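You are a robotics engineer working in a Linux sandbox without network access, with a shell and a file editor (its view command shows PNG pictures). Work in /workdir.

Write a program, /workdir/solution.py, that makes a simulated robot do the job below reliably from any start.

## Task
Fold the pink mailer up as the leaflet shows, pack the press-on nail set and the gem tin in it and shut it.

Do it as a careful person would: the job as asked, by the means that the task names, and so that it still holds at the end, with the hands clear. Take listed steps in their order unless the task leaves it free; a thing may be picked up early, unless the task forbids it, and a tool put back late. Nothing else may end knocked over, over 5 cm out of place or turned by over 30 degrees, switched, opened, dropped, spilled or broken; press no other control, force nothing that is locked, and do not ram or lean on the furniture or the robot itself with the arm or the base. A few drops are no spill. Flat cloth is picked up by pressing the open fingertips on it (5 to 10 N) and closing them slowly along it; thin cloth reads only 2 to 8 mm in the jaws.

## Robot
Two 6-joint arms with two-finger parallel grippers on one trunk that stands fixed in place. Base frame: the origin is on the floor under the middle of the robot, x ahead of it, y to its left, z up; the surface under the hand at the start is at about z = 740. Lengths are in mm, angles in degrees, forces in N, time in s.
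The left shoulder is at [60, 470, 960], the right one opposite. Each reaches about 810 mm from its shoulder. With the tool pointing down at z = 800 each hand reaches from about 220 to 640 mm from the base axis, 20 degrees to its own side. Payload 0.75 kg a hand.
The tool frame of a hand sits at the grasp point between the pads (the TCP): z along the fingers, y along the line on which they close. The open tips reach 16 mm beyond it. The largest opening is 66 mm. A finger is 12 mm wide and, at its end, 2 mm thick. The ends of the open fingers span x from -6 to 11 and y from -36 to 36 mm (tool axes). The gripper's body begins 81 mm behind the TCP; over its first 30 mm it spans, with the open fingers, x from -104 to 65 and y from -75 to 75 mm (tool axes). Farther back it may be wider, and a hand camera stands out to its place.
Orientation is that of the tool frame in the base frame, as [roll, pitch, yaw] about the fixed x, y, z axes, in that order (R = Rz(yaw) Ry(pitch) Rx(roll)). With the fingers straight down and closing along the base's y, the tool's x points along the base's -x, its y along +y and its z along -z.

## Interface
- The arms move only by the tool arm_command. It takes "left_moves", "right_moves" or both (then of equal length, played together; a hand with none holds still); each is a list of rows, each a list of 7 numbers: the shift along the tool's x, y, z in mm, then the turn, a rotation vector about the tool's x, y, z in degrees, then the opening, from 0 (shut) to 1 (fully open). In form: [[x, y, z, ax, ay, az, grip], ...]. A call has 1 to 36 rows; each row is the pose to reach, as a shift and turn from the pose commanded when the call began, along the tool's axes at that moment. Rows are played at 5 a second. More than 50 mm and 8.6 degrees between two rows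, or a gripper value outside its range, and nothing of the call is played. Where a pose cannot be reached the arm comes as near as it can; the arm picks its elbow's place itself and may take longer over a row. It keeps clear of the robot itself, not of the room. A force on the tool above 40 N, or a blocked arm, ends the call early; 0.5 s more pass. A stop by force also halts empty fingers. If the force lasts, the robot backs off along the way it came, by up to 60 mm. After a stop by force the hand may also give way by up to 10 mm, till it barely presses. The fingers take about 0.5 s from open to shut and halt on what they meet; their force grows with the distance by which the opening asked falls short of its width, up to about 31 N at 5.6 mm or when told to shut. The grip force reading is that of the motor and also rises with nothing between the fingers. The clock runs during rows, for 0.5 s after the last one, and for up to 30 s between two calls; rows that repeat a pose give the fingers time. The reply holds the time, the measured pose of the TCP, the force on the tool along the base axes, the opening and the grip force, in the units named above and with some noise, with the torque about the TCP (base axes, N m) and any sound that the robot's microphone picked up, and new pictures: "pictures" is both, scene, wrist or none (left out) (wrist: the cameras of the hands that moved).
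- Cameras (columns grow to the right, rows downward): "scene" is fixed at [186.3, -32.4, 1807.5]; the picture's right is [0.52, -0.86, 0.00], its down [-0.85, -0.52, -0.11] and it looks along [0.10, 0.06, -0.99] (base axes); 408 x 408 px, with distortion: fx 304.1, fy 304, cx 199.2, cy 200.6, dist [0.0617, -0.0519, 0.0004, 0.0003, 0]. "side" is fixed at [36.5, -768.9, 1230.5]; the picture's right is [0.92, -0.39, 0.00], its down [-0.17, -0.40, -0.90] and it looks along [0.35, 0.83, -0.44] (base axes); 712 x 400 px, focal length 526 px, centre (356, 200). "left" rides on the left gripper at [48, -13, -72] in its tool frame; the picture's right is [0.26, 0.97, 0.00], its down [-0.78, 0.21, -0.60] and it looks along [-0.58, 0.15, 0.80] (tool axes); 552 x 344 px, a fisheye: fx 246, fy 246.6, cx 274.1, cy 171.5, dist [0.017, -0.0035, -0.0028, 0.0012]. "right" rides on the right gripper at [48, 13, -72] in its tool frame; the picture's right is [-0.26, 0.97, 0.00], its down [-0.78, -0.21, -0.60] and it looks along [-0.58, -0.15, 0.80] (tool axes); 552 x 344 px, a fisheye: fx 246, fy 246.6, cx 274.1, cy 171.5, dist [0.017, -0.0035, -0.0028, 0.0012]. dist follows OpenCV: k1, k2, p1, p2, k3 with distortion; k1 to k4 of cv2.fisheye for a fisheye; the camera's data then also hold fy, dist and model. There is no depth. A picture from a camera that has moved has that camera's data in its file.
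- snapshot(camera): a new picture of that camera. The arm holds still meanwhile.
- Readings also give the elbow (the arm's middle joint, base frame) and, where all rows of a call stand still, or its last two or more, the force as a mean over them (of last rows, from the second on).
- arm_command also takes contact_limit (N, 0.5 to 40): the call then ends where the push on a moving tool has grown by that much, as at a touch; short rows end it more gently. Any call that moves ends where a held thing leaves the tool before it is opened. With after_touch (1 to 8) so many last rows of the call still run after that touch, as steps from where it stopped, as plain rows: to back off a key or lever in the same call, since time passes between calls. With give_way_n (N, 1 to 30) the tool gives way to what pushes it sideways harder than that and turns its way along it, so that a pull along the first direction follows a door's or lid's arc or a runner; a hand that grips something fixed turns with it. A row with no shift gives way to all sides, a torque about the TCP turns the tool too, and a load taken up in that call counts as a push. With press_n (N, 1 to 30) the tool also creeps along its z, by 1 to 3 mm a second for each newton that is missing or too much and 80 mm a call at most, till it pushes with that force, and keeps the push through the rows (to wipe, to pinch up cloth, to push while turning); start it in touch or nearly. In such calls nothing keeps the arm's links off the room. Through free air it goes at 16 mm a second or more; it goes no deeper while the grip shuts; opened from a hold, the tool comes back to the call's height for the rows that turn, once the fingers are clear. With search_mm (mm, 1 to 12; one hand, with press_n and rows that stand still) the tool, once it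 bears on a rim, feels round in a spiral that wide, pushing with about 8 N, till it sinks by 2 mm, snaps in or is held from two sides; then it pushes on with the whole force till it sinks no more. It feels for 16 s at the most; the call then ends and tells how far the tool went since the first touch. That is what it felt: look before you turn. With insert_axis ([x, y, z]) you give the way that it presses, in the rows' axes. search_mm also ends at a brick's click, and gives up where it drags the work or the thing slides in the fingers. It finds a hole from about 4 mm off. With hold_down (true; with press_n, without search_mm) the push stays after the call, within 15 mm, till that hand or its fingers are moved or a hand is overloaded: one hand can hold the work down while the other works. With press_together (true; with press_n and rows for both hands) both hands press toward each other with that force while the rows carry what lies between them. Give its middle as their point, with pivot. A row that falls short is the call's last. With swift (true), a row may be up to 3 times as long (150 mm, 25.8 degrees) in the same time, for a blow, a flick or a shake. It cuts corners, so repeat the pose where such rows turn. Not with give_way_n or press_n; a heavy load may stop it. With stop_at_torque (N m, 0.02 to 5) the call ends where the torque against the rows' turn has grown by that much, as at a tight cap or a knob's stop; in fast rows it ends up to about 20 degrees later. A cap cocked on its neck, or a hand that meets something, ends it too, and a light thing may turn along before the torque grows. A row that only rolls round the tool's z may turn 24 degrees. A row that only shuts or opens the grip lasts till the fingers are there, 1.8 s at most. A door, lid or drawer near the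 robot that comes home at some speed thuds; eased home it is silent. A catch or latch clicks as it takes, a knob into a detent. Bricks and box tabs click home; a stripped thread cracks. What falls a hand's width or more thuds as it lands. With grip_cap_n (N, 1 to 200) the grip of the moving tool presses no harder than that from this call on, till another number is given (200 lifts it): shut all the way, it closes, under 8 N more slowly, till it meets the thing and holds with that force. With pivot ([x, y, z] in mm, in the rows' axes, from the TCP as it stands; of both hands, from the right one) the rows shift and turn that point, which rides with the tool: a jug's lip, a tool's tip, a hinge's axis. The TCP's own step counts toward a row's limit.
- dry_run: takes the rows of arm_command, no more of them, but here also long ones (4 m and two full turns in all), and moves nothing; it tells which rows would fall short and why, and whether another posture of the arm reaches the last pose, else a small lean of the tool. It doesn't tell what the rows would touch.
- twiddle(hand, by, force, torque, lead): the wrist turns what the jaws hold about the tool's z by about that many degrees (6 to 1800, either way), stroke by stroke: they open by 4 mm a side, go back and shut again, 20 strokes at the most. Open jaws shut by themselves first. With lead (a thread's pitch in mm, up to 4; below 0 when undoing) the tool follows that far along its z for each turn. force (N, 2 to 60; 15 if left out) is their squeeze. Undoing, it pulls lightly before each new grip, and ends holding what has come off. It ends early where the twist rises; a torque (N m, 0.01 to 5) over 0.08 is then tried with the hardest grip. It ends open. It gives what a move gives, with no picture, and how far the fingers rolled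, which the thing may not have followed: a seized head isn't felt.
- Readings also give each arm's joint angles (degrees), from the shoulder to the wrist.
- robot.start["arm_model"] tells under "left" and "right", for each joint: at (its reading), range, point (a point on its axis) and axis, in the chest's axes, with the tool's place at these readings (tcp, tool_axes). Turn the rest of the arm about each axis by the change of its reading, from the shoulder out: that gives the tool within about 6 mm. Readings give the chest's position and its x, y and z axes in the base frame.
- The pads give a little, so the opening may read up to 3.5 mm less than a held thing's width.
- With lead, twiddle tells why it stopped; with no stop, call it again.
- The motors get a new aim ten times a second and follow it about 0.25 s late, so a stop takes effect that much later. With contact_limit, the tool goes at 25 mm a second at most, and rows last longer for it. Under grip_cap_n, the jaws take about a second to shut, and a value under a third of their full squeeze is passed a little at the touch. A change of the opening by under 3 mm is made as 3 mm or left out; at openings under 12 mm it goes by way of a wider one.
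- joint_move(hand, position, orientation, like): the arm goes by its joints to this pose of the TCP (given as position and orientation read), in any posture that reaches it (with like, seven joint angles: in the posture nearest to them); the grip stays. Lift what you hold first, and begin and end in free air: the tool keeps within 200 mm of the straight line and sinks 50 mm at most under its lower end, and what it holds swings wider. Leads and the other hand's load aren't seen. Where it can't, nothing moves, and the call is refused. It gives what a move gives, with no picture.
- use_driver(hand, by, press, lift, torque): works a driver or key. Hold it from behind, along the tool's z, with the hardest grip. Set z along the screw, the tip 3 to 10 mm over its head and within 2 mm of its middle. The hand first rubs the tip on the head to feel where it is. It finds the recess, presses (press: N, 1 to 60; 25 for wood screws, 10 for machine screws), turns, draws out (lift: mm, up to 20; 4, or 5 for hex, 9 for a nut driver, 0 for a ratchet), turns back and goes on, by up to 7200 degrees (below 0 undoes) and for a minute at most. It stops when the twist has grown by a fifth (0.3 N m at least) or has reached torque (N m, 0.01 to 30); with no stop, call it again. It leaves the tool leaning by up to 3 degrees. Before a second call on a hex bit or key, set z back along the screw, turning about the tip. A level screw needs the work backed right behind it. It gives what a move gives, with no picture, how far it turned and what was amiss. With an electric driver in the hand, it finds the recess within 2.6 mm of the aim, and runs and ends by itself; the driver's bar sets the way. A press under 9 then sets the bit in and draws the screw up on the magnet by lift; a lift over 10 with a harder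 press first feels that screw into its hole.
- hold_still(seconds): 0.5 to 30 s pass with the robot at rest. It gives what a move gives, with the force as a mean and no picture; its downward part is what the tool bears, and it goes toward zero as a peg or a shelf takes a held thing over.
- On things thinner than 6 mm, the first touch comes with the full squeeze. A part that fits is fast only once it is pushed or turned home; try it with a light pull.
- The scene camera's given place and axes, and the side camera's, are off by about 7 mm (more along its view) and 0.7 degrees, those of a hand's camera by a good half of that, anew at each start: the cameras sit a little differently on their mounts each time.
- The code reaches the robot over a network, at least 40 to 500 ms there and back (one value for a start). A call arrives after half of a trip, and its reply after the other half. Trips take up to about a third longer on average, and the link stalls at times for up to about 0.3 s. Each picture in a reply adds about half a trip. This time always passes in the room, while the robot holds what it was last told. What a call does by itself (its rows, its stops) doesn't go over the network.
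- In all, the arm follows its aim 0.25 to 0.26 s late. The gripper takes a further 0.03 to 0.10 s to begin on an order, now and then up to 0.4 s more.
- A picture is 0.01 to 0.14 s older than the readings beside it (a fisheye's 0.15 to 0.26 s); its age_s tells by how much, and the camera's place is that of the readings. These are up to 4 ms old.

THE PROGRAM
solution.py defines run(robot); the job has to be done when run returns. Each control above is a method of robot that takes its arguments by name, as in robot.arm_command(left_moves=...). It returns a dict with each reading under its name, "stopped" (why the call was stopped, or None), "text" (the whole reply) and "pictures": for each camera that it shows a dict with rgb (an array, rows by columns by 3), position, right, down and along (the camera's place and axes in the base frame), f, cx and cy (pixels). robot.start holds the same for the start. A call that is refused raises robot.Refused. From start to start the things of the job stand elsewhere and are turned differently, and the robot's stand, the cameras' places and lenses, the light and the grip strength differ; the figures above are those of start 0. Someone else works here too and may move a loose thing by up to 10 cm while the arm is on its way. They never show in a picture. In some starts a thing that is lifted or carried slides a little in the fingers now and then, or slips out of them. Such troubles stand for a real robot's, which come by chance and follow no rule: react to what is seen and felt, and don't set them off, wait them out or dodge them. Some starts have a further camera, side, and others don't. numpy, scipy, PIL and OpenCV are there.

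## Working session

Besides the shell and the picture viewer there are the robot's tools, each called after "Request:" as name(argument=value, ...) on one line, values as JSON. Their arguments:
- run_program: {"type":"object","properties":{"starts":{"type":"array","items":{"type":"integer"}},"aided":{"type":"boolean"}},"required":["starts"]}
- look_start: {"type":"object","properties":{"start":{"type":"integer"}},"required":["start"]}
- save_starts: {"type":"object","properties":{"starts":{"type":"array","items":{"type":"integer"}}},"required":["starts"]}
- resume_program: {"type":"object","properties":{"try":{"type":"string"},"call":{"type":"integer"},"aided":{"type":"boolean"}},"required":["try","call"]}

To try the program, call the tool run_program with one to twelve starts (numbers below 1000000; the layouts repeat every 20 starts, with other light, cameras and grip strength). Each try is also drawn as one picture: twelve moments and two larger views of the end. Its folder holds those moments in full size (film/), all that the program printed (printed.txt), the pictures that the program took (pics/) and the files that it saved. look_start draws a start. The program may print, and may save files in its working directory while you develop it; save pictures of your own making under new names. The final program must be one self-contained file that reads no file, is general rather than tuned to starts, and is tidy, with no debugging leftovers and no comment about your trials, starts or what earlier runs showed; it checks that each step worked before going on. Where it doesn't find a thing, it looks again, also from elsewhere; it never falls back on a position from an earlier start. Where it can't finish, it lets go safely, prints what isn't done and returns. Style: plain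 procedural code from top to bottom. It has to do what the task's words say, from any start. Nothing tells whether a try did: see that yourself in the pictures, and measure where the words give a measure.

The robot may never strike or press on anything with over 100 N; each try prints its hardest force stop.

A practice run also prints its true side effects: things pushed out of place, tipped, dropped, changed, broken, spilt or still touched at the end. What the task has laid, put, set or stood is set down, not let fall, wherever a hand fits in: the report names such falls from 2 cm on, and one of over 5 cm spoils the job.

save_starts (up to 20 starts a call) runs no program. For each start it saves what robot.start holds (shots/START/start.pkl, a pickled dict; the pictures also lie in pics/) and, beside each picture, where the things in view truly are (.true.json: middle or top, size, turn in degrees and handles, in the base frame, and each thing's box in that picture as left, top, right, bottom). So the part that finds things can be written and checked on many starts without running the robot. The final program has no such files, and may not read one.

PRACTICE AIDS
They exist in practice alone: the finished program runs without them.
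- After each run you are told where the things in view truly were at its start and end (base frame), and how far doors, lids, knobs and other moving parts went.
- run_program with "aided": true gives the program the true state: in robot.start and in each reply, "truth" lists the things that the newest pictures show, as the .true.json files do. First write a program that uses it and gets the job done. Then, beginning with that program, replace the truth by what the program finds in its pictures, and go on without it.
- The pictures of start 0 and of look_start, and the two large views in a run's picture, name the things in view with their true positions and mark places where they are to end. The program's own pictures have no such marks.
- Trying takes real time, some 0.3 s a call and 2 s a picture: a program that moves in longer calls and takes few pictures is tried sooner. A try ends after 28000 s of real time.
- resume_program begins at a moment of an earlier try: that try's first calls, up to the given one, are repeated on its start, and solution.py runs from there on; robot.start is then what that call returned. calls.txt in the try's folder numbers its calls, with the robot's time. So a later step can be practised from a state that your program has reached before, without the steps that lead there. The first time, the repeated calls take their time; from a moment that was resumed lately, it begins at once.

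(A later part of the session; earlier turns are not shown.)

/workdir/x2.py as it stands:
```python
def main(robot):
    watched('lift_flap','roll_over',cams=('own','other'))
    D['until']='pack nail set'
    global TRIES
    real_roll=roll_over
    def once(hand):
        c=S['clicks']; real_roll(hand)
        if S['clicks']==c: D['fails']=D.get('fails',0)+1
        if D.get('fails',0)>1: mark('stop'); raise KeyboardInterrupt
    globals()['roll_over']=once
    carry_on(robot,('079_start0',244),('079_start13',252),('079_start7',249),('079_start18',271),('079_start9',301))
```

```bash
cd /workdir && wc -l src/*.py dev.py x2.py && cat src/a_core.py src/c_move.py
```

```text
  213 src/a_core.py
  223 src/b_see.py
  198 src/c_move.py
  124 src/d_prep.py
  131 src/e_items.py
  471 src/f_fold.py
   60 src/g_run.py
  117 dev.py
   11 x2.py
 1548 total
"""Folds the pink mailer as its leaflet shows, packs the nail set and the gem tin in it and shuts it.

Lengths are in mm, angles in degrees and forces in N. The mailer's frame has its origin under the middle of its
floor, x toward the lid, y to the left and z up. One hand holds the card down while the other folds; as the card
springs back, each crease is bent well past its final angle.
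"""
import itertools
import re

import cv2
import numpy as np
from scipy.linalg import block_diag
from scipy.ndimage import map_coordinates
from scipy.spatial.transform import Rotation

TABLE = 740
HANDS = ('left', 'right')
OTHER = {'left': 'right', 'right': 'left'}
SIDE = {'left': 1, 'right': -1}
TRIES = 4
S = {}


class Stopped(Exception):
    """A move was cut short."""


class Unfinished(Exception):
    """A part of the job can't be done."""


# ---------------------------------------------------------------- geometry

def V(*values):
    return np.array(values, float)


def cs(angle):
    return np.cos(np.radians(angle)), np.sin(np.radians(angle))


def Rx(angle):
    c, s = cs(angle)
    return np.array([[1, 0, 0], [0, c, -s], [0, s, c]])


def Ry(angle):
    c, s = cs(angle)
    return np.array([[c, 0, s], [0, 1, 0], [-s, 0, c]])


def Rz(angle):
    c, s = cs(angle)
    return np.array([[c, -s, 0], [s, c, 0], [0, 0, 1]])


def turn(vector):
    return cv2.Rodrigues(np.radians(V(*vector)))[0]


def turn_between(R0, R1):
    return Rotation.from_matrix(R0.T @ R1).as_rotvec(degrees=True)


def ramp(x, *knots):
    """The broken line through the (x, value) knots, at x."""
    return np.interp(x, *zip(*knots))


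def sweep(first, last, step):
    return np.linspace(first, last, int(abs(last - first) / step) + 2)


# ---------------------------------------------------------------- the arms

TIPS = V(4, 0, 18)                                  # the point between the fingertips, in the tool's frame
STIFFNESS = V(85, 265, 227, 78, 60, 15)             # N m per radian at each joint
FRICTION = V(0.3, 0.6, 0.45, 0.25, 0.25, 0.3)       # how far each joint trails its command
SAG = V(0, -0.25, 0.15, 0, 0, 0)
MIDDLE = V(380, 0, TABLE)


def shoulder(hand):
    return V(60, 470 * SIDE[hand], 960.2)


def chain(hand, q):
    """The tool's place and turn, and a point on each joint's axis and those axes."""
    s, base = -SIDE[hand], shoulder(hand)
    waist = Rz(s * q[0])
    upper = waist @ Ry(q[1])
    lower = upper @ Ry(q[2])
    rolled = lower @ Rz(s * q[3])
    R = rolled @ Ry(q[4]) @ Rz(s * q[5])
    elbow = base + upper @ V(59.55, 0, 300)
    wrist = elbow + lower[:, 2] * 300
    axes = [V(0, 0, s), waist[:, 1], waist[:, 1], s * lower[:, 2], rolled[:, 1], s * R[:, 2]]
    return wrist + R[:, 2] * 199.75, R, np.array([base, base, elbow, wrist, wrist, wrist]), np.array(axes)


def joints(hand, p, R):
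    s, w = -SIDE[hand], p - R[:, 2] * 199.75 - shoulder(hand)
    upper, crank = np.hypot(59.55, 300), np.arctan2(59.55, 300)
    bend = np.arccos(np.clip((w @ w - upper ** 2 - 300 ** 2) / (600 * upper), -1, 1))
    rise = np.arctan2(np.hypot(w[0], w[1]), w[2]) - np.arctan2(300 * np.sin(bend), upper + 300 * np.cos(bend))
    waist = np.arctan2(w[1], w[0])
    M = (Rz(np.degrees(waist)) @ Ry(np.degrees(rise + bend))).T @ R
    return np.degrees([s * waist, rise - crank, bend + crank, s * np.arctan2(M[1, 2], M[0, 2]),
                       np.arccos(np.clip(M[2, 2], -1, 1)), s * np.arctan2(M[2, 1], -M[2, 0])])


def errors(fit, camera):
    """A camera's turn and shift on its mount, then its arm's turn and shift as a whole and the joints' offsets."""
    return V(*[fit[camera, i] for i in range(18)])


def true_pose(hand, q, fit):
    e = errors(fit, hand)
    p, R = chain(hand, q + e[12:])[:2]
    B = turn(e[6:9])
    return B @ (p - MIDDLE) + MIDDLE + e[9:12], B @ R


def joints_for(hand, aim):
    """The joint readings at which the fingertips are truly where the aim says; the roll stays within its range."""
    e = errors(S['fit'], hand)
    B = turn(e[6:9])
    q = joints(hand, B.T @ (aim['p'] - aim['R'] @ TIPS - MIDDLE - e[9:12]) + MIDDLE, B.T @ aim['R'])
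    q[5] = (q[5] + 172) % 360 - 172
    return np.clip(q - e[12:], -172, 172)


def read_pose(hand):
    reply = S['reply']
    return V(*reply[hand + '_position']), Rotation.from_euler('xyz', reply[hand + '_orientation'], True).as_matrix()


# ---------------------------------------------------------------- the mailer

def mirrored(points):
    return [(x, -y) for x, y in points[::-1]]


def blank_panels():
    """For each panel of the flat blank: its parent, a point on its crease, the crease's axis and its outline."""
    across = {'floor': (None, 0, 0, [(-51.5, 88.3), (51.5, 88.3)]),
              'front': ('floor', -51.5, 1, [(-102, 3), (-111, 13), (-111, 84), (-51.5, 84)]),
              'back': ('floor', 51.5, -1, [(51.5, 84), (110.7, 84)]),
              'lid': ('back', 110.7, -1, [(110.7, 77), (210, 77)]),
              'tuck': ('lid', 210, -1, [(210, 72.5), (243, 72.5), (254, 69), (260.5, 60), (263, 50)])}
    ear = [(55, 85), (107.5, 85), (107.5, 108), (93, 133), (55, 133)]
    along = {'front ear': ('front', 85, [(-x, y) for x, y in ear[::-1]]),
             'back ear': ('back', 85, ear),
             'outer wall': ('floor', 88.3, [(-52.5, 88.3), (52.5, 88.3), (52.5, 147.2), (-52.5, 147.2)]),
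             'wall top': ('outer wall', 147.2, [(-50, 147.2), (50, 147.2), (50, 154.1), (-50, 154.1)]),
             'inner wall': ('wall top', 154.1, [(-48.5, 154.1), (48.5, 154.1), (45.5, 212), (-45.5, 212)]),
             'wing': ('lid', 77, [(112, 77), (202, 77), (201, 82), (184.5, 127.5), (160, 127.5), (151, 125.3),
                                  (133, 112.5), (123.5, 103), (113, 82)])}
    panels = {name: (parent, V(x, 0, 1.5), V(0, way, 0), (half + mirrored(half))[::-1])
              for name, (parent, x, way, half) in across.items()}
    for hand, (name, (parent, y, outline)) in itertools.product(HANDS, along.items()):
        s = SIDE[hand]
        panels[f'{hand} {name}'] = (parent if parent in across else f'{hand} {parent}', V(0, s * y, 1.5), V(s, 0, 0),
                                    outline if s > 0 else mirrored(outline))
    return panels


def blank_edges():
    """Points along the panels' outlines: where they lie, the way out of the panel, and the panel's number."""
    rows = []
    for number, (_, _, _, outline) in enumerate(PANELS.values()):
        for a, b in zip(np.array(outline), np.roll(outline, -1, 0)):
            length = np.linalg.norm(b - a)
            for u in np.linspace(0, 1, int(length / 6) + 1, endpoint=False):
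                rows.append([*(a + (b - a) * u), 1.5, (b - a)[1] / length, (a - b)[0] / length, 0, number, u > 0])
    rows = np.array(rows)
    return rows[:, :3], rows[:, 3:6], rows[:, 6].astype(int), rows[:, 7] > 0


PANELS = blank_panels()
EDGE, EDGE_OUT, EDGE_PANEL, EDGE_STRAIGHT = blank_edges()
FOLD = {name: re.sub('wall top|inner wall', 'hem', name) for name in PANELS}    # a hem's two creases bend alike
UPRIGHT = {'front': 90, 'back': 90}


def frames(folds):
    """The turn and shift that take each panel from the flat blank to its place at these fold angles."""
    found = {}
    for name, (parent, crease, axis, _) in PANELS.items():
        R0, t0 = found.get(parent, (np.eye(3), np.zeros(3)))
        R = turn(axis * folds.get(FOLD[name], 0))
        found[name] = R0 @ R, R0 @ (crease - R @ crease) + t0
    return found


def on(name, folds, point):
    """Where a point of the flat blank comes to lie with its panel, and the panel's inward normal."""
    R, t = frames(folds)[name]
    return R @ V(*point) + t, R[:, 2]


def placing(fit):
    return Rz(fit['yaw']), V(fit['x'], fit['y'], TABLE)


def outline(fit):
    """The edge points in the base frame, with the way out of their panel and its normal."""
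    MR, Mt = placing(fit)
    R, t = (np.array(part) for part in zip(*frames(fit).values()))
    R, t = (MR @ R)[EDGE_PANEL], (t @ MR.T + Mt)[EDGE_PANEL]
    return np.einsum('nij,nj->ni', R, EDGE) + t, np.einsum('nij,nj->ni', R, EDGE_OUT), R[:, :, 2]


# ---------------------------------------------------------------- moving

def lean(hand, tilt, spin, heading=90):
    """The tool's turn with the fingers leaning inward from the hand's side. At spin 0 the camera is nearest to
    the robot, at 90 it is on the outside."""
    c, s = cs(-SIDE[hand] * heading)
    return turn(tilt * V(s, -c, 0)) @ Rz(-SIDE[hand] * spin) @ Ry(180)


def aim_at(p, R, gap=0, force=(0, 0, 0)):
    """An aim in the base frame: the point between the fingertips, the tool's turn, the opening and the push."""
    return {'p': V(*p), 'R': R, 'gap': gap, 'force': V(*force), 'finger': 0, 'rows': 0, 'stuck': False}


def at(p, R, gap=0, force=(0, 0, 0), finger=(0, 0, 0)):
    """An aim in the mailer's frame. With finger, p is the tip of the finger that lies that way."""
    MR, Mt = placing(S['fit'])
    which = np.sign(R[:, 1] @ finger)
    return dict(aim_at(MR @ (V(*p) - R[:, 1] * which * gap / 2) + Mt, MR @ R, gap, MR @ V(*force)), finger=which)


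def shifted(aim, x=0, y=0, z=0):
    return aim_at(aim['p'] + Rz(S['fit']['yaw']) @ V(x, y, z), aim['R'], aim['gap'])


def backed(aim, distance):
    return aim_at(aim['p'] - aim['R'][:, 2] * distance, aim['R'], aim['gap'])


def slowly(aim, rows):
    return dict(aim, rows=rows)


def tip_height(hand):
    p, R = true_pose(hand, joints(hand, *read_pose(hand)), S['fit'])
    return (p + R @ (TIPS + V(0, S['aim'][hand]['finger'] * S['reply'][hand + '_opening'] / 2, 0)))[2] - TABLE


def adopt(hand):
    """Takes the hand's measured pose as its aim."""
    S['joints'][hand] = joints(hand, *read_pose(hand))
    p, R = true_pose(hand, S['joints'][hand], S['fit'])
    S['aim'][hand] = aim_at(p + R @ TIPS, R, S['aim'][hand]['gap'])


def split(hand, aims, step, swing):
    """The way through the aims, one aim a row."""
    a, way = S['aim'][hand], []
    for b in aims:
        rotation = turn_between(a['R'], b['R'])
        needs = np.linalg.norm([(b['p'] - a['p']) / step, rotation / swing, (b['force'] - a['force']) / 3], axis=1)
        for u in np.linspace(0, 1, (b['rows'] or int(needs.max()) + 1) + 1)[1:]:
            way.append(dict(b, R=a['R'] @ turn(rotation * u),
                            **{key: a[key] + (b[key] - a[key]) * u for key in ('p', 'gap', 'force')}))
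        a = b
    return way


def command(hand, aim):
    """The pose to command, beyond the aim by the joints' friction and by what they yield to the push."""
    q = joints_for(hand, aim)
    if not aim['stuck']:
        S['drag'][hand] = np.clip(S['drag'][hand] + (q - S['joints'][hand]) / 0.4, -1, 1)
    S['joints'][hand], S['aim'][hand] = q, aim
    p, R, points, axes = chain(hand, q)
    touch = p + R @ (TIPS + V(0, aim['finger'] * aim['gap'] / 2, 0))
    torque = np.sum(axes * np.cross((touch - points) / 1000, aim['force']), 1)
    return (*chain(hand, q + S['drag'][hand] * FRICTION + SAG + np.degrees(torque / STIFFNESS))[:2], aim['gap'])


def bridge(a, b):
    """Rows from the poses a to the poses b, each within the limits of a row."""
    rotation = {hand: turn_between(a[hand][1], b[hand][1]) for hand in HANDS}
    count = max(max(np.linalg.norm(b[hand][0] - a[hand][0]) / 49, np.linalg.norm(rotation[hand]) / 8.4)
                for hand in HANDS)
    return [{hand: (a[hand][0] + (b[hand][0] - a[hand][0]) * u, a[hand][1] @ turn(rotation[hand] * u), b[hand][2])
             for hand in HANDS} for u in np.linspace(0, 1, int(count) + 2)[1:]]


def row_to(hand, p, R, gap):
    p0, R0 = S['told'][hand]
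    return [*map(float, [*R0.T @ (p - p0), *turn_between(R0, R), np.clip(gap / 66, 0, 1)])]


def note(reply):
    S['reply'] = reply
    S['clicks'] += reply['text'].count('heard: click')
    return reply


def go(plans, step=30, swing=7, carrying=False, **options):
    """Takes each hand in plans through its list of aims; the other keeps its place and its push."""
    ways = {hand: split(hand, plans.get(hand, [slowly(S['aim'][hand], 1)]), step, swing) for hand in HANDS}
    path = [{hand: command(hand, way[min(i, len(way) - 1)]) for hand, way in ways.items()}
            for i in range(max(map(len, ways.values())))]
    cuts = 0
    while path:
        rows, sources = [], []
        for i, poses in enumerate(path):
            rows += bridge(rows[-1] if rows else S['told'], poses)
            sources += [i] * (len(rows) - len(sources))
        moves = {hand + '_moves': [row_to(hand, *row[hand]) for row in rows[:36]] for hand in HANDS
                 if hand in plans or np.linalg.norm(rows[:36][-1][hand][0] - S['told'][hand][0]) > 0.2}
        reply = note(S['robot'].arm_command(pictures='none', **moves, **options))
        # card that slides out of a pinch counts as a lost load
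        cut = re.search(r'out of reach.*?row (\d+)', reply['text']) \
            or not carrying and re.search(r'row (\d+).*left the tool', reply['stopped'] or '')
        played = int(cut[1]) if cut else min(len(rows), 36)
        for hand in HANDS:
            if reply['stopped'] or hand + ' hand out of reach' in reply['text']:
                S['told'][hand] = read_pose(hand)
                S['adrift'].add(hand)
            elif hand + '_moves' in moves:
                S['told'][hand] = rows[played - 1][hand][:2]
        cuts += bool(cut)
        if cuts > 8 or reply['stopped'] and not cut:
            for hand in HANDS:
                adopt(hand)
            raise Stopped(reply['stopped'] or 'out of reach')
        path = path[sources[played - 1] + 1 if cut or played == len(rows) else sources[played]:]


def anchor(hand):
    """After a call that was cut short, finds the arm's commanded pose anew from where the arm comes to rest."""
    if hand in S['adrift']:
        S['adrift'].remove(hand)
        home = S['aim'][hand]
        for share, way in ((1, V(1, 1, 1)), (1, V(1, 1, 1)), (1 / 2, V(-1, -1, -1)), (1 / 3, V(1, -1, 1)), (1 / 4, V(-1, 1, -1))):
            move(hand, [shifted(home, *15 * way), slowly(home, 3)])
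            (p, R), (p0, R0), told = read_pose(hand), chain(hand, S['joints'][hand])[:2], S['told'][hand]
            S['told'][hand] = told[0] + share * (p - p0), told[1] @ turn(share * turn_between(R0, R))


def move(hand, aims, step=30, **options):
    go({hand: aims}, step, **options)


def dwell(seconds):
    note(S['robot'].hold_still(seconds=seconds))


def against(hand, aims, step, share):
    """Moves one hand while the holding hand bears a share of its sideways push."""
    holding = S['aim'][OTHER[hand]]
    way = [slowly(aim, 1) for aim in split(hand, aims, step, 6)]
    counter = [dict(holding, force=holding['force'] * V(0, 0, 1) - share * aim['force'] * V(1, 1, 0), rows=1)
               for aim in way]
    go({hand: way, OTHER[hand]: counter})


def in_mailer(place):
    return (place[:2] - (fold('x'), fold('y'))) @ Rz(fold('yaw'))[:2, :2]


def route(hand, goal, height):
    """Up to height, across with the joints turning evenly, and down to the goal. Once the lid stands, the hand
    turns only beside the mailer."""
    def ends(aim):
        above = shifted(aim, z=max(0, TABLE + height - aim['p'][2]))
        out = max(0, 200 - in_mailer(aim['p'])[1] * SIDE[hand]) * (fold('back') > 60)
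        return above, shifted(above, y=out * SIDE[hand])

    (up, a), (down, b) = ends(S['aim'][hand]), ends(goal)
    qa, qb = joints_for(hand, a), joints_for(hand, b)
    way = [up, a]
    for u in np.linspace(0, 1, int(abs(qb - qa).max() / 7.5) + 2)[1:-1]:
        R = true_pose(hand, qa + (qb - qa) * u, S['fit'])[1]
        way.append(aim_at(a['p'] + (b['p'] - a['p']) * u, R, a['gap'] + (b['gap'] - a['gap']) * u))
    return way + [b, down, goal]


def travel(hand, goal, height, **options):
    go({hand: route(hand, goal, height)}, 45, 8.2, **options)


def outpost(hand):
    """The place beside the mailer from which a hand looks at it."""
    R = Rz(np.clip(fold('yaw'), -10, 10))
    return aim_at(placing(S['fit'])[1] + R @ V(0, 240 * SIDE[hand], 135), R @ lean(hand, 15, 90), 66)


def look(*hands, ahead=0, **expected):
    """Measures the mailer with the scene camera and from these hands' outposts."""
    expected = {name.replace('_', ' '): angle for name, angle in expected.items()}
    for extra in (0, 40, -40):
        if hands:
            go({hand: route(hand, shifted(outpost(hand), ahead + extra, 0, abs(extra)), 100) for hand in hands}, 45, 8.2)
        for hand in hands:
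            anchor(hand)
        if measure([take(camera) for camera in ('scene', *hands)], expected):
            return
    raise Unfinished('the mailer is not to be seen')


def fold(name):
    return S['fit'].get(name, 0)
```

```bash
cd /workdir && cat src/f_fold.py
```

```text
# ---------------------------------------------------------------- holding the mailer down

def hold(hand, aim, push, height=110):
    travel(hand, shifted(aim, -10 * (fold('back') > 60), 0, 22), height)
    move(hand, [aim, dict(aim, force=V(0, 0, -push))], 10)
    if abs(TABLE + tip_height(hand) - aim['p'][2]) > 10:
        raise Stopped('the holding hand missed its place')


def release(hand, out=0, up=60):
    aim, x = S['aim'][hand], -10 * (fold('back') > 60)
    move(hand, [slowly(shifted(aim), 4), shifted(aim, x, 0, 20), shifted(aim, x, out * SIDE[hand], up)], 20)


def hold_card(hand, x, y, R, push):
    hold(hand, at((x, y * SIDE[hand], 4), R), push)


def hold_floor(hand):
    hold_card(hand, 15, 32, lean(hand, 30, 0), 22)


def look_level(holder, **expected):
    """Looks with the floor held down, as the half-creased blank may rock over onto its lid."""
    hold_floor(holder)
    look(OTHER[holder], **expected)
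    release(holder, 60)


def hold_inside(hand):
    hold_card(hand, 10, 28, Ry(-16) @ lean(hand, 17, 180), 22)


def hold_flap(hand):
    hold_card(hand, -22, 136, lean(hand, 42, 0), 22)


def over_wall(hand, tilt):
    return Ry(-19) @ lean(hand, tilt, 180)


def on_wall(hand, z, gap):
    """Both fingers laid across the top of the side wall."""
    R = lean(hand, 61, 82, 82)
    return at(V(0, 85 * SIDE[hand], z) - R @ V(9.3, 0, -15), R, gap)


def flank_on(name, folds, point, overhang, R, off, finger=(-1, 0, 0)):
    """Where a fingertip is when its finger lies behind a panel that reaches overhang up the finger."""
    p, normal = on(name, folds, (*point, 0))
    which = np.sign(R[:, 1] @ finger)
    depth = max(normal @ R @ V(x, y, -up) for up in (0, overhang) for y in (0, which * (4 + 0.375 * up))
                for x in (-5 - 0.49 * up, 5 + 0.29 * up))
    return p - normal * (depth + off), normal


def catch_edge(hand, edge, push, lift, attempt, height):
    """Sets a fingertip on the table beside an edge, presses its pad on the edge and starts it upward."""
    out = 7 + 2 * attempt
    travel(hand, edge(0, out=out, up=14), height)
    move(hand, [edge(0, out=out, up=-5, lift=-7)], 4)
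    level = tip_height(hand)
    against(hand, [dict(edge(0, push=push + 1, up=level - 2, lift=-2), rows=6, stuck=True),
                   slowly(edge(0, push=push, up=level + 4, lift=lift), 9)], 6, 0.5)
    return level


# ---------------------------------------------------------------- the front and the back wall

def lever_up(hand, attempt):
    """Lifts the blank by its front edge about the back crease."""
    def edge(angle, out=0, push=0, up=0, lift=0):
        p = V(51.5, 30 * SIDE[hand], 1.5 + up) + Ry(angle) @ V(-162.5 - out, 0, -0.5)
        return at(p, Ry(-9) @ lean(hand, 0, -90), 66, Ry(angle) @ V(push, 0, lift), (-1, 0, 0))

    push = 10 + attempt
    level = catch_edge(hand, edge, push, 1.5, attempt, 60)
    against(hand, [edge(angle, 0, push, level, 1.5) for angle in [*range(3, 30, 2), *range(32, 54, 3)]], 9, 0.5)
    against(hand, [edge(44, 0, 4), edge(36, 0, 2), edge(28), edge(22, 20), edge(28, 25)], 12, 0.5)


def slant():
    """The angle of the back wall and the lid, taken as one flat board."""
    return fold('back') + 0.6 * fold('lid')


def behind_lid(hand, back, front=0, off=0, push=0, reach=170, way=1):
    """Shut fingers behind the lid, or with way -1 before it, reach from the back crease; front turns it all about
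    the front crease."""
    total = front + back
    depth = way * (ramp(total, (10, 25.5), (50, 17.5), (90, 11.5), (120, 6.5), (135, 2.5)) + off) - 1.5
    p, normal = on('back', {'back': back}, (51.5 + reach, SIDE[hand] * ramp(total, (100, 58), (130, 50)), -depth))
    crease = PANELS['front'][1]
    R = lean(hand, ramp(total, (20, 57), (60, 62), (100, 62), (135, 30)), 90, 90 + way * ramp(total, (50, 0), (120, 12)))
    return at(crease + Ry(-front) @ (p - crease), R, 0, Ry(-front) @ normal * push * way)


def get_behind_lid(hand, way=1):
    aim = behind_lid(hand, slant() - way * 0.07 * fold('back'), off=4, way=way)
    travel(hand, shifted(aim, y=85 * SIDE[hand]), 100)
    move(hand, [aim], 15)


def leave_lid(hand, aims):
    move(hand, aims + [shifted(aims[-1], y=100 * SIDE[hand])], 25)


def behind_front(hand, angle, push=0, force=0, out=0):
    """The near fingertip's pad behind the front wall."""
    back = ramp(angle, (50, 12), (140, 10))
    R, t = frames({'front': angle})['front']
    edge = R @ V(-111, SIDE[hand] * ramp(angle, (50, 30), (110, 45)), 0) + t
    down = Ry(-back) @ V(0, 0, -1) if angle < 90 - back else R[:, 0]
    return at(edge + down * ramp(angle, (30, 7.5), (60, 13.5), (140, 13.5), (152, 10)) - V(out, 0, 0),
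              Ry(-back) @ lean(hand, ramp(angle, (40, 0), (110, 22)), -90), ramp(angle, (70, 66), (100, 40)),
              R @ V(push, 0, force), (-1, 0, 0))


def bear_down(hand, push, top):
    """Goes on bending a wall that lies far over, as far as top or a safe force, and lets the crease set."""
    for angle in range(149, top + 1, 3):
        against(hand, [slowly(push(angle), 2)], 6, 0.5)
        if np.linalg.norm(S['reply'][hand + '_force']) > 30:
            break
    dwell(12)
    return angle


def push_front(hand, top):
    """Bends the front wall toward top and lets it spring back."""
    def push(angle):
        force = ramp(angle, (10, 1), (14, 3), (140, 3.5), (146, 4), (152, 8), (164, 10)) if top > 120 else 1
        return behind_front(hand, angle, ramp(angle, (25, 6), (55, 0)), force)

    first = max(10, fold('front') - 4)
    travel(hand, behind_front(hand, first, out=14), 110)
    against(hand, [slowly(push(first), 5), *map(push, sweep(first, min(top, 146), 4))], 6, 0.5)
    if top > 146:
        top = bear_down(hand, push, top)
    last = behind_front(hand, 70, out=12)
    against(hand, [behind_front(hand, angle) for angle in sweep(top - 12, 75, 10)] + [last, shifted(last, z=50)], 15, 0.5)


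def overbend_back(hand, top):
    """Bends the back wall over the floor, the fingers moving down the lid toward the crease."""
    def push(angle):
        reach = ramp(angle, (110, 170), (120, 160), (128, 120), (134, 85), (138, 68), (146, 64))
        aim = behind_lid(hand, angle, push=max(160 / reach, ramp(angle, (138, 0), (146, 9), (153, 12), (160, 13))),
                         reach=reach)
        return dict(aim, force=aim['force'] - Rz(fold('yaw')) @ V(2 * (angle > 140), 0, 0))

    get_behind_lid(hand)
    move(hand, [push(angle) for angle in [*sweep(fold('back'), 110, 7), 120, 128, 134, 138]], 17)
    move(hand, [push(146)], 6)
    bear_down(hand, push, top)
    leave_lid(hand, [behind_lid(hand, angle, reach=reach) for angle, reach in
                     ((150, 64), (138, 68), (128, 120), (118, 160), (100, 170), (75, 170))])


def start_creases(lid_hand):
    """Bends both cross creases a little, so that a finger gets under the lid and under the front wall."""
    front_hand = OTHER[lid_hand]
    for attempt in attempts(lambda: fold('back') > 10, 'the back crease does not bend'):
        hold_card(lid_hand, 78, 30, lean(lid_hand, 28, 0), 22)
        look(front_hand)
        lever_up(front_hand, attempt)
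        release(lid_hand, 60)
        look_level(lid_hand, back=16, front=0)
    for attempt in attempts(lambda: fold('front') > 8, 'the front crease does not bend'):
        hold_card(front_hand, -78, 30, Ry(-8) @ lean(front_hand, 25, 90), 20)
        look(lid_hand)
        back, top = fold('back'), 58 + 6 * attempt
        get_behind_lid(lid_hand)
        move(lid_hand, [behind_lid(lid_hand, back, angle, push=1) for angle in sweep(4, top, 4)], 20)
        leave_lid(lid_hand, [behind_lid(lid_hand, back, angle) for angle in sweep(top - 8, 6, 8)])
        release(front_hand, 60)
        look_level(lid_hand, back=18, front=14)


def raise_front(hand):
    hold_floor(OTHER[hand])
    look(hand)
    for attempt in attempts(lambda: fold('front') > 91, 'the front wall does not stay up', lambda: fold('front') > 80):
        push_front(hand, 164 + 3 * attempt)
        look(hand, front=89, left_front_ear=-20, right_front_ear=-20)
    release(OTHER[hand], 60, 100)


def raise_back(hand):
    holder = OTHER[hand]
    for _ in attempts(lambda: fold('back') > 33, 'the back wall does not rise'):
        hold_card(holder, -8, 30, Ry(-8) @ lean(holder, 22, 180), 20)
        look(hand)
        get_behind_lid(hand)
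        move(hand, [behind_lid(hand, angle, push=1) for angle in sweep(fold('back'), 106, 6)], 20)
        leave_lid(hand, [behind_lid(hand, angle) for angle in sweep(96, 36, 8)])
        look(hand, back=44, lid=3)
        release(holder, 0, 100)
    hold_flap(holder)
    look(hand)
    for attempt in attempts(lambda: fold('back') > 90, 'the back wall does not stay up', lambda: fold('back') > 80):
        overbend_back(hand, 155 + 3 * attempt)
        look(hand, back=92, front=72, left_back_ear=-30, right_back_ear=-30)
    release(holder, 60)


def nudge_lid(hand, beyond):
    way = 1 if slant() < 89 else -1
    top = 89 + way * beyond
    get_behind_lid(hand, way)
    move(hand, [behind_lid(hand, angle, push=0.5, way=way) for angle in sweep(slant() - way * 4, top, 3)], 20)
    leave_lid(hand, [behind_lid(hand, top - way * 7, way=way)])


def stand_upright(hand):
    """Rights the front and the back wall. If they lean out, the ears block the side walls; if the lid leans in,
    its wings do."""
    if fold('front') > 88 and 87.3 < slant() < 91:
        return
    hold_flap(OTHER[hand])
    look(hand)
    for attempt in attempts(lambda: fold('front') > 88, 'the front wall leans out', lambda: fold('front') > 84):
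        push_front(hand, 96 + 2 * attempt)
        look(hand, front=89)
    for attempt in attempts(lambda: 87.3 < slant() < 91, 'the back wall is not upright', lambda: 85 < slant() < 92):
        nudge_lid(hand, 1 + attempt)
        look(hand, back=89, lid=0)
    release(OTHER[hand], 60)


# ---------------------------------------------------------------- the ears and the side walls

def behind_ear(hand, wall, angle, off=0, push=0):
    """Shut fingers on the outside of an ear. They start low, or the wall would lean in and jam the ear's corner."""
    way = 1 if wall == 'back' else -1
    heading = 90 + way * ramp(angle, (-40, 8), (0, 6), (60, -4), (165, -18), (178, -23))
    R = lean(hand, ramp(angle, (30, 46), (80, 55), (115, 55), (150, 48)), 90 + 90 * way, heading)
    depth = ramp(angle, (-40, 21), (0, 11), (30, 7), (60, 5), (90, 3), (120, 4), (165, 5)) + off
    point = way * ramp(angle, (30, 65), (70, 78), (110, 78), (150, 66)), 122 * SIDE[hand], -depth
    p, normal = on(f'{hand} {wall} ear', {wall: max(fold(wall), 80), f'{hand} {wall} ear': angle}, point)
    return at((*p[:2], max(p[2], 14)), R, 0, normal * push)


def fold_ears(hand):
    hold_inside(OTHER[hand])
    look(hand)
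    for wall in ('back', 'front'):
        name = f'{hand} {wall} ear'
        for _ in attempts(lambda: fold(name) > 75, f'the {name} does not stay in'):
            first = np.clip(fold(name) - 3, -40, -10)
            start = behind_ear(hand, wall, first, ramp(fold(wall), (55, 30), (80, 8)))
            travel(hand, backed(start, 45), 90)
            move(hand, [start], 15)
            move(hand, [behind_ear(hand, wall, angle, push=1.1) for angle in sweep(first, 165, 9)]
                 + [slowly(behind_ear(hand, wall, 180, push=2), 3)])
            dwell(4)
            aims = [behind_ear(hand, wall, angle) for angle in range(165, 80, -15)]
            move(hand, aims + [backed(aims[-1], 60)])
            look(hand, ahead=55 if wall == 'front' else -55, **{name: 96, wall: 72})
    release(OTHER[hand], 0, 110)
    look(*HANDS)


def lift_flap(hand, attempt):
    """Raises a side flap by its edge, then gets a fingertip under it and bends it up to stay raised."""
    s = SIDE[hand]

    def finger(angle, radius, tilt, up=0, push=0, lift=0):
        p = V(-15, 88.3, 1 + up) + Rx(angle) @ V(0, radius, 0)
        return at(p * V(1, s, 1), lean(hand, tilt, 0), ramp(angle, (50, 66), (90, 45)),
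                  Rx(angle) @ V(0, -push, lift) * V(1, s, 1), (0, s, 0))

    def edge(angle, out=0, push=0, up=0, lift=0):
        return finger(angle, 123.7 + out, 9, up, push, lift)

    def under(angle, lift=0):
        return finger(angle, ramp(angle, (3, 110), (7, 101), (17, 97)), ramp(angle, (50, 45), (90, 35)), lift=lift)

    if fold(hand + ' outer wall') + fold(hand + ' hem') < 8:
        push = 9 + attempt
        level = catch_edge(hand, edge, push, 1, attempt, 90)
        against(hand, [edge(angle, 0, push, level, 1.5) for angle in range(4, 45, 3)], 7, 0.5)
        move(hand, [edge(34, -4), edge(24, 3), edge(14, 13), finger(6, 135, 45)], 20)
    else:
        travel(hand, finger(6, 135, 45), 120)
    against(hand, [finger(3, 124, 45), under(3), under(7)] + [under(angle, 1) for angle in sweep(17, 92, 9)], 12, 0.5)
    move(hand, [under(75), under(55), under(38), backed(under(38), 90)])


def roll_over(hand):
    """Stands the raised flap up, folds it over the ears and pinches its inner wall against the outer one."""
    s, outer, hem, clicks = SIDE[hand], hand + ' outer wall', hand + ' hem', S['clicks']

    def astride(angle, bend, along, inward=0, down=0, wider=30, off=0):
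        """One finger behind the outer wall, the other on the inner wall, so far along it from its crease."""
        folds, R = {outer: angle, hem: bend}, over_wall(hand, ramp(bend, (20, 12), (45, 18), (54, 18), (72, 3)))
        p = flank_on(hand + ' inner wall', folds, (ramp(bend, (45, 2), (72, 7)), s * (154.1 + along)),
                     (58 - along) * (bend < 45), R, off, (0, -s, 0))[0]
        gap = (90 + 62 * cs(angle)[0] + wider - s * p[1]) / abs(R[1, 1])
        return at(p, R, np.clip(gap, 0, 66), (0, -s * inward, -down), (0, -s, 0))

    def pinch(z, gap, push=0):
        return at((7, s * 89, z), over_wall(hand, 0), gap, (0, 0, -push), (0, s, 0))

    first, bent = np.clip(fold(outer) - 3, 15, 60), np.clip(fold(hem), 0, 50)
    start = astride(first, bent, 24, off=10)
    travel(hand, shifted(start, y=35 * s), 135)
    move(hand, [start] + [astride(angle, bent + 4, 24, 1.5) for angle in sweep(first, 90, 9)], 15)

    # The crease that yields first takes nearly all the bend. A push close to the creases makes it the upper one.
    stroke = (14, 14, 6, 3), (20, 11, 9, 7), (28, 12, 6, 6), (36, 17, 4, 4), (45, 24, 2, 3), (54, 30, 1, 2)
    move(hand, [astride(90, *step) for step in stroke if step[0] > bent], 4)
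    move(hand, [slowly(astride(90, 54, 30, 0, 2, 0), 4), astride(90, 63, 36, 0, 2, 0), astride(90, 72, 42, 0, 2, 0)], 6)
    for _ in range(TRIES):
        move(hand, [slowly(pinch(24, 26), 3), slowly(pinch(24, 7), 6), slowly(pinch(24, 7), 2)])
        move(hand, [slowly(pinch(20, 7, 12), 4), slowly(pinch(12, 7, 14), 5)])
        dwell(3)
        move(hand, [slowly(pinch(14, 7), 2), slowly(pinch(16, 22), 3)])
        if S['clicks'] > clicks:
            break
    opened = shifted(pinch(16, 60), y=25 * s)
    move(hand, [slowly(opened, 4), shifted(opened, z=95), shifted(opened, 0, 110 * s, 105)])


def settle(**folds):
    """Takes folds that are locked out of the measuring."""
    folds = {name.replace('_', ' '): angle for name, angle in folds.items()}
    S['fit'].update(folds)
    S['bent'] = [name for name in S['bent'] if name not in folds]


def fold_side(hand):
    """Makes one double side wall and presses its tab home."""
    holder = OTHER[hand]
    outer, hem = hand + ' outer wall', hand + ' hem'
    second = fold(f'{holder} outer wall') > 80
    if not second and fold(outer) < 80:
        stand_upright(hand)
    if fold(outer) < 22:
        hold_inside(holder)
        look(hand)
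        for attempt in attempts(lambda: fold(outer) > 22, f'the {hand} flap does not rise'):
            lift_flap(hand, attempt)
            look(hand, **{outer: 34, hem: 14})
        release(holder, 0, 130)
    if second:
        hold(holder, on_wall(holder, 61.5, 40), 12, 120)
    else:
        hold(holder, at((10, -95 * SIDE[hand], 4), over_wall(holder, -1), 66), 20, 120)
    look(hand, **{outer: fold(outer), hem: fold(hem)})
    clicks = S['clicks']
    for _ in attempts(lambda: fold(outer) > 80, f'the {hand} wall does not stay folded'):
        roll_over(hand)
        look(hand, **{outer: 90, hem: 90})
    for attempt in range(TRIES):
        hold(hand, on_wall(hand, 61.5, 40), 13 + 4 * attempt, 120)
        release(hand, 60, 50)
        if S['clicks'] > clicks:
            break
    release(holder, 0, 90)
    look(*HANDS, **{outer: 90, hem: 90})
    if fold(outer) < 80:
        raise Stopped(f'the {hand} wall sprang open')
    settle(**{outer: 90, hem: 90, f'{hand} front ear': 90, f'{hand} back ear': 90})


# ---------------------------------------------------------------- the lid

def bend_against_lid(hand, bend, top, away):
    """Folds a flap of the lid to top, closing the fingers on it and the lid, and lets it spring back."""
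    start = bend(0, off=8)
    travel(hand, backed(start, away), 120)
    move(hand, [start], 15)
    against(hand, [bend(angle, True) for angle in [*sweep(0, top, 11), top]], 10, 0.95)
    dwell(6)
    last = bend(0.5 * top, off=12)
    against(hand, [bend(angle) for angle in sweep(top - 18, 0.53 * top, 18)] + [last, backed(last, away + 10)], 20, 0.95)


def fold_tuck(hand):
    holder = OTHER[hand]

    def bend(angle, pushing=False, off=0):
        back = ramp(angle, (0, 5), (30, 26), (60, 38), (90, 34), (135, 12))
        reach = ramp(angle, (40, 35), (90, 40))
        R = Ry(-back) @ lean(hand, ramp(angle, (0, 36), (50, 15), (90, 15), (135, 30)), 90)
        p, normal = flank_on('tuck', dict(UPRIGHT, tuck=angle), (210 + reach, -22 * SIDE[hand]), (53 - reach) * 1.25, R, off)
        p[0] -= pushing * ramp(angle, (0, 0), (20, 6), (60, 6), (100, 0))
        gap = np.clip((55 - p[0]) / cs(back)[0], 0, 66) * ramp(angle, (30, 0), (70, 1))
        return at(p, R, gap, pushing * normal * ramp(angle, (0, 1), (10, 5), (110, 5), (130, 2)), (-1, 0, 0))

    pinch = at((51.5, 48 * SIDE[holder], 124), lean(holder, 72, -90), 40)
    travel(holder, backed(pinch, 110), 120)
    move(holder, [pinch, slowly(dict(pinch, gap=0), 5)], 15)
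    look(hand)
    for attempt in attempts(lambda: fold('tuck') > 62, 'the tuck flap does not stay folded'):
        bend_against_lid(hand, bend, 135 + 4 * attempt, 50)
        move(hand, [shifted(S['aim'][hand], y=190 * SIDE[hand])])
        look(hand, tuck=74, lid=0)
    move(holder, [slowly(pinch, 3), backed(pinch, 140)], 20)
    look(*HANDS)


def fold_wing(hand):
    holder, name = OTHER[hand], hand + ' wing'

    def bend(angle, pushing=False, off=0):
        heading = ramp(angle, (0, 88), (30, 68), (60, 60), (90, 64), (130, 84))
        reach = ramp(angle, (40, 31), (120, 37))
        R = lean(hand, 58, -90, heading)
        p, normal = flank_on(name, {**UPRIGHT, name: angle}, (155.7, SIDE[hand] * (77 + reach)), (50 - reach) * 1.15, R, off)
        p[0] -= pushing * ramp(angle, (0, 0), (20, 5), (60, 4), (100, 0))
        gap = np.clip((55 - p[0]) / cs(heading)[1], 0, 66) * ramp(angle, (30, 0), (70, 1))
        return at(p, R, gap, pushing * normal * ramp(angle, (0, 1), (10, 3), (110, 3), (130, 0)), (-1, 0, 0))

    R = lean(holder, 58, -90)
    rest = at(V(-14, 87 * SIDE[holder], 61.5) - R @ V(-10.9, 0, -12), R, 44)
    travel(holder, shifted(rest, 0, 80 * SIDE[holder], 25), 90)
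    hold(holder, rest, 18, 0)
    look(hand)
    for attempt in attempts(lambda: fold(name) > 78, f'the {name} does not stay folded'):
        bend_against_lid(hand, bend, 158 + 3 * attempt, 80)
        look(hand, **{name: 86, 'lid': 0})
    release(holder, 100, 40)
    look(*HANDS)


def close_lid(hand):
    """Takes the lid's front edge between the fingertips, leads the tuck flap in and presses the lid down."""
    def lead(lid, tuck, push=0, off=0, wider=0):
        folds = dict(UPRIGHT, lid=lid, tuck=tuck)
        back = Ry(-ramp(lid, (0, 10), (66, 28)))
        across, down, along = back[:, 0], -back[:, 2], frames(folds)['lid'][0][:, 0]
        near, edge = on('tuck', folds, (239, 0, -1 - off))[0], on('lid', folds, (210, 0, 0))[0]
        far = edge + along * ((near - edge) @ down) / (along @ down)
        gap = max((far - near) @ across, (edge - near) @ across) + off
        return at(near + across * gap, back @ lean(hand, ramp(lid, (0, 25), (40, 12)), 90), min(66, gap + wider),
                  (0, 0, -push), (1, 0, 0))

    def press(lid, push):
        p, normal = on('lid', dict(UPRIGHT, lid=lid), (186.7, 0, -1))
        return at(p, Ry(-28) @ lean(hand, 12, 90), 66, normal * push, (1, 0, 0))

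    first = np.clip(fold('lid'), 0, 78)
    start = lead(first, fold('tuck'), off=8) if first < 65 else backed(press(first, 0), 10)
    travel(hand, backed(start, 45), 200 - first)
    move(hand, [start], 15)
    if first < 65:
        squeeze = ((0, 80, 2), (0.2, 92, 5), (0.5, 104, 3), (0.7, 110, 2), (1, 113, 1))
        move(hand, [lead(first + share * max(0, 25 - first / 2), tuck, push) for share, tuck, push in squeeze]
             + [lead(lid, 113, 1) for lid in (35, 45, 53, 60) if lid > 25 + first / 2]
             + [lead(66, 110, 2), lead(70, 107, 3), slowly(lead(72, 105, 4, wider=12), 3),
                slowly(lead(76, 102, 3, wider=30), 4)], 8)
    move(hand, [press(80, 2), press(85, 2), press(90, 3), slowly(press(91, 10), 4)], 7)
    dwell(3)
    release(hand, 60)


def shut(hand):
    holder = OTHER[hand]
    hold(holder, at((-15, 81.5 * SIDE[holder], 62), lean(holder, 50, 0)), 15, 90)
    look(hand)
    for _ in attempts(lambda: fold('lid') > 85, 'the lid does not stay shut'):
        close_lid(hand)
        look(hand, lid=90, tuck=89, left_wing=91, right_wing=91)
    release(holder, 60)
    look(*HANDS)
    if fold('lid') < 85:
        raise Stopped('the lid sprang open')
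```

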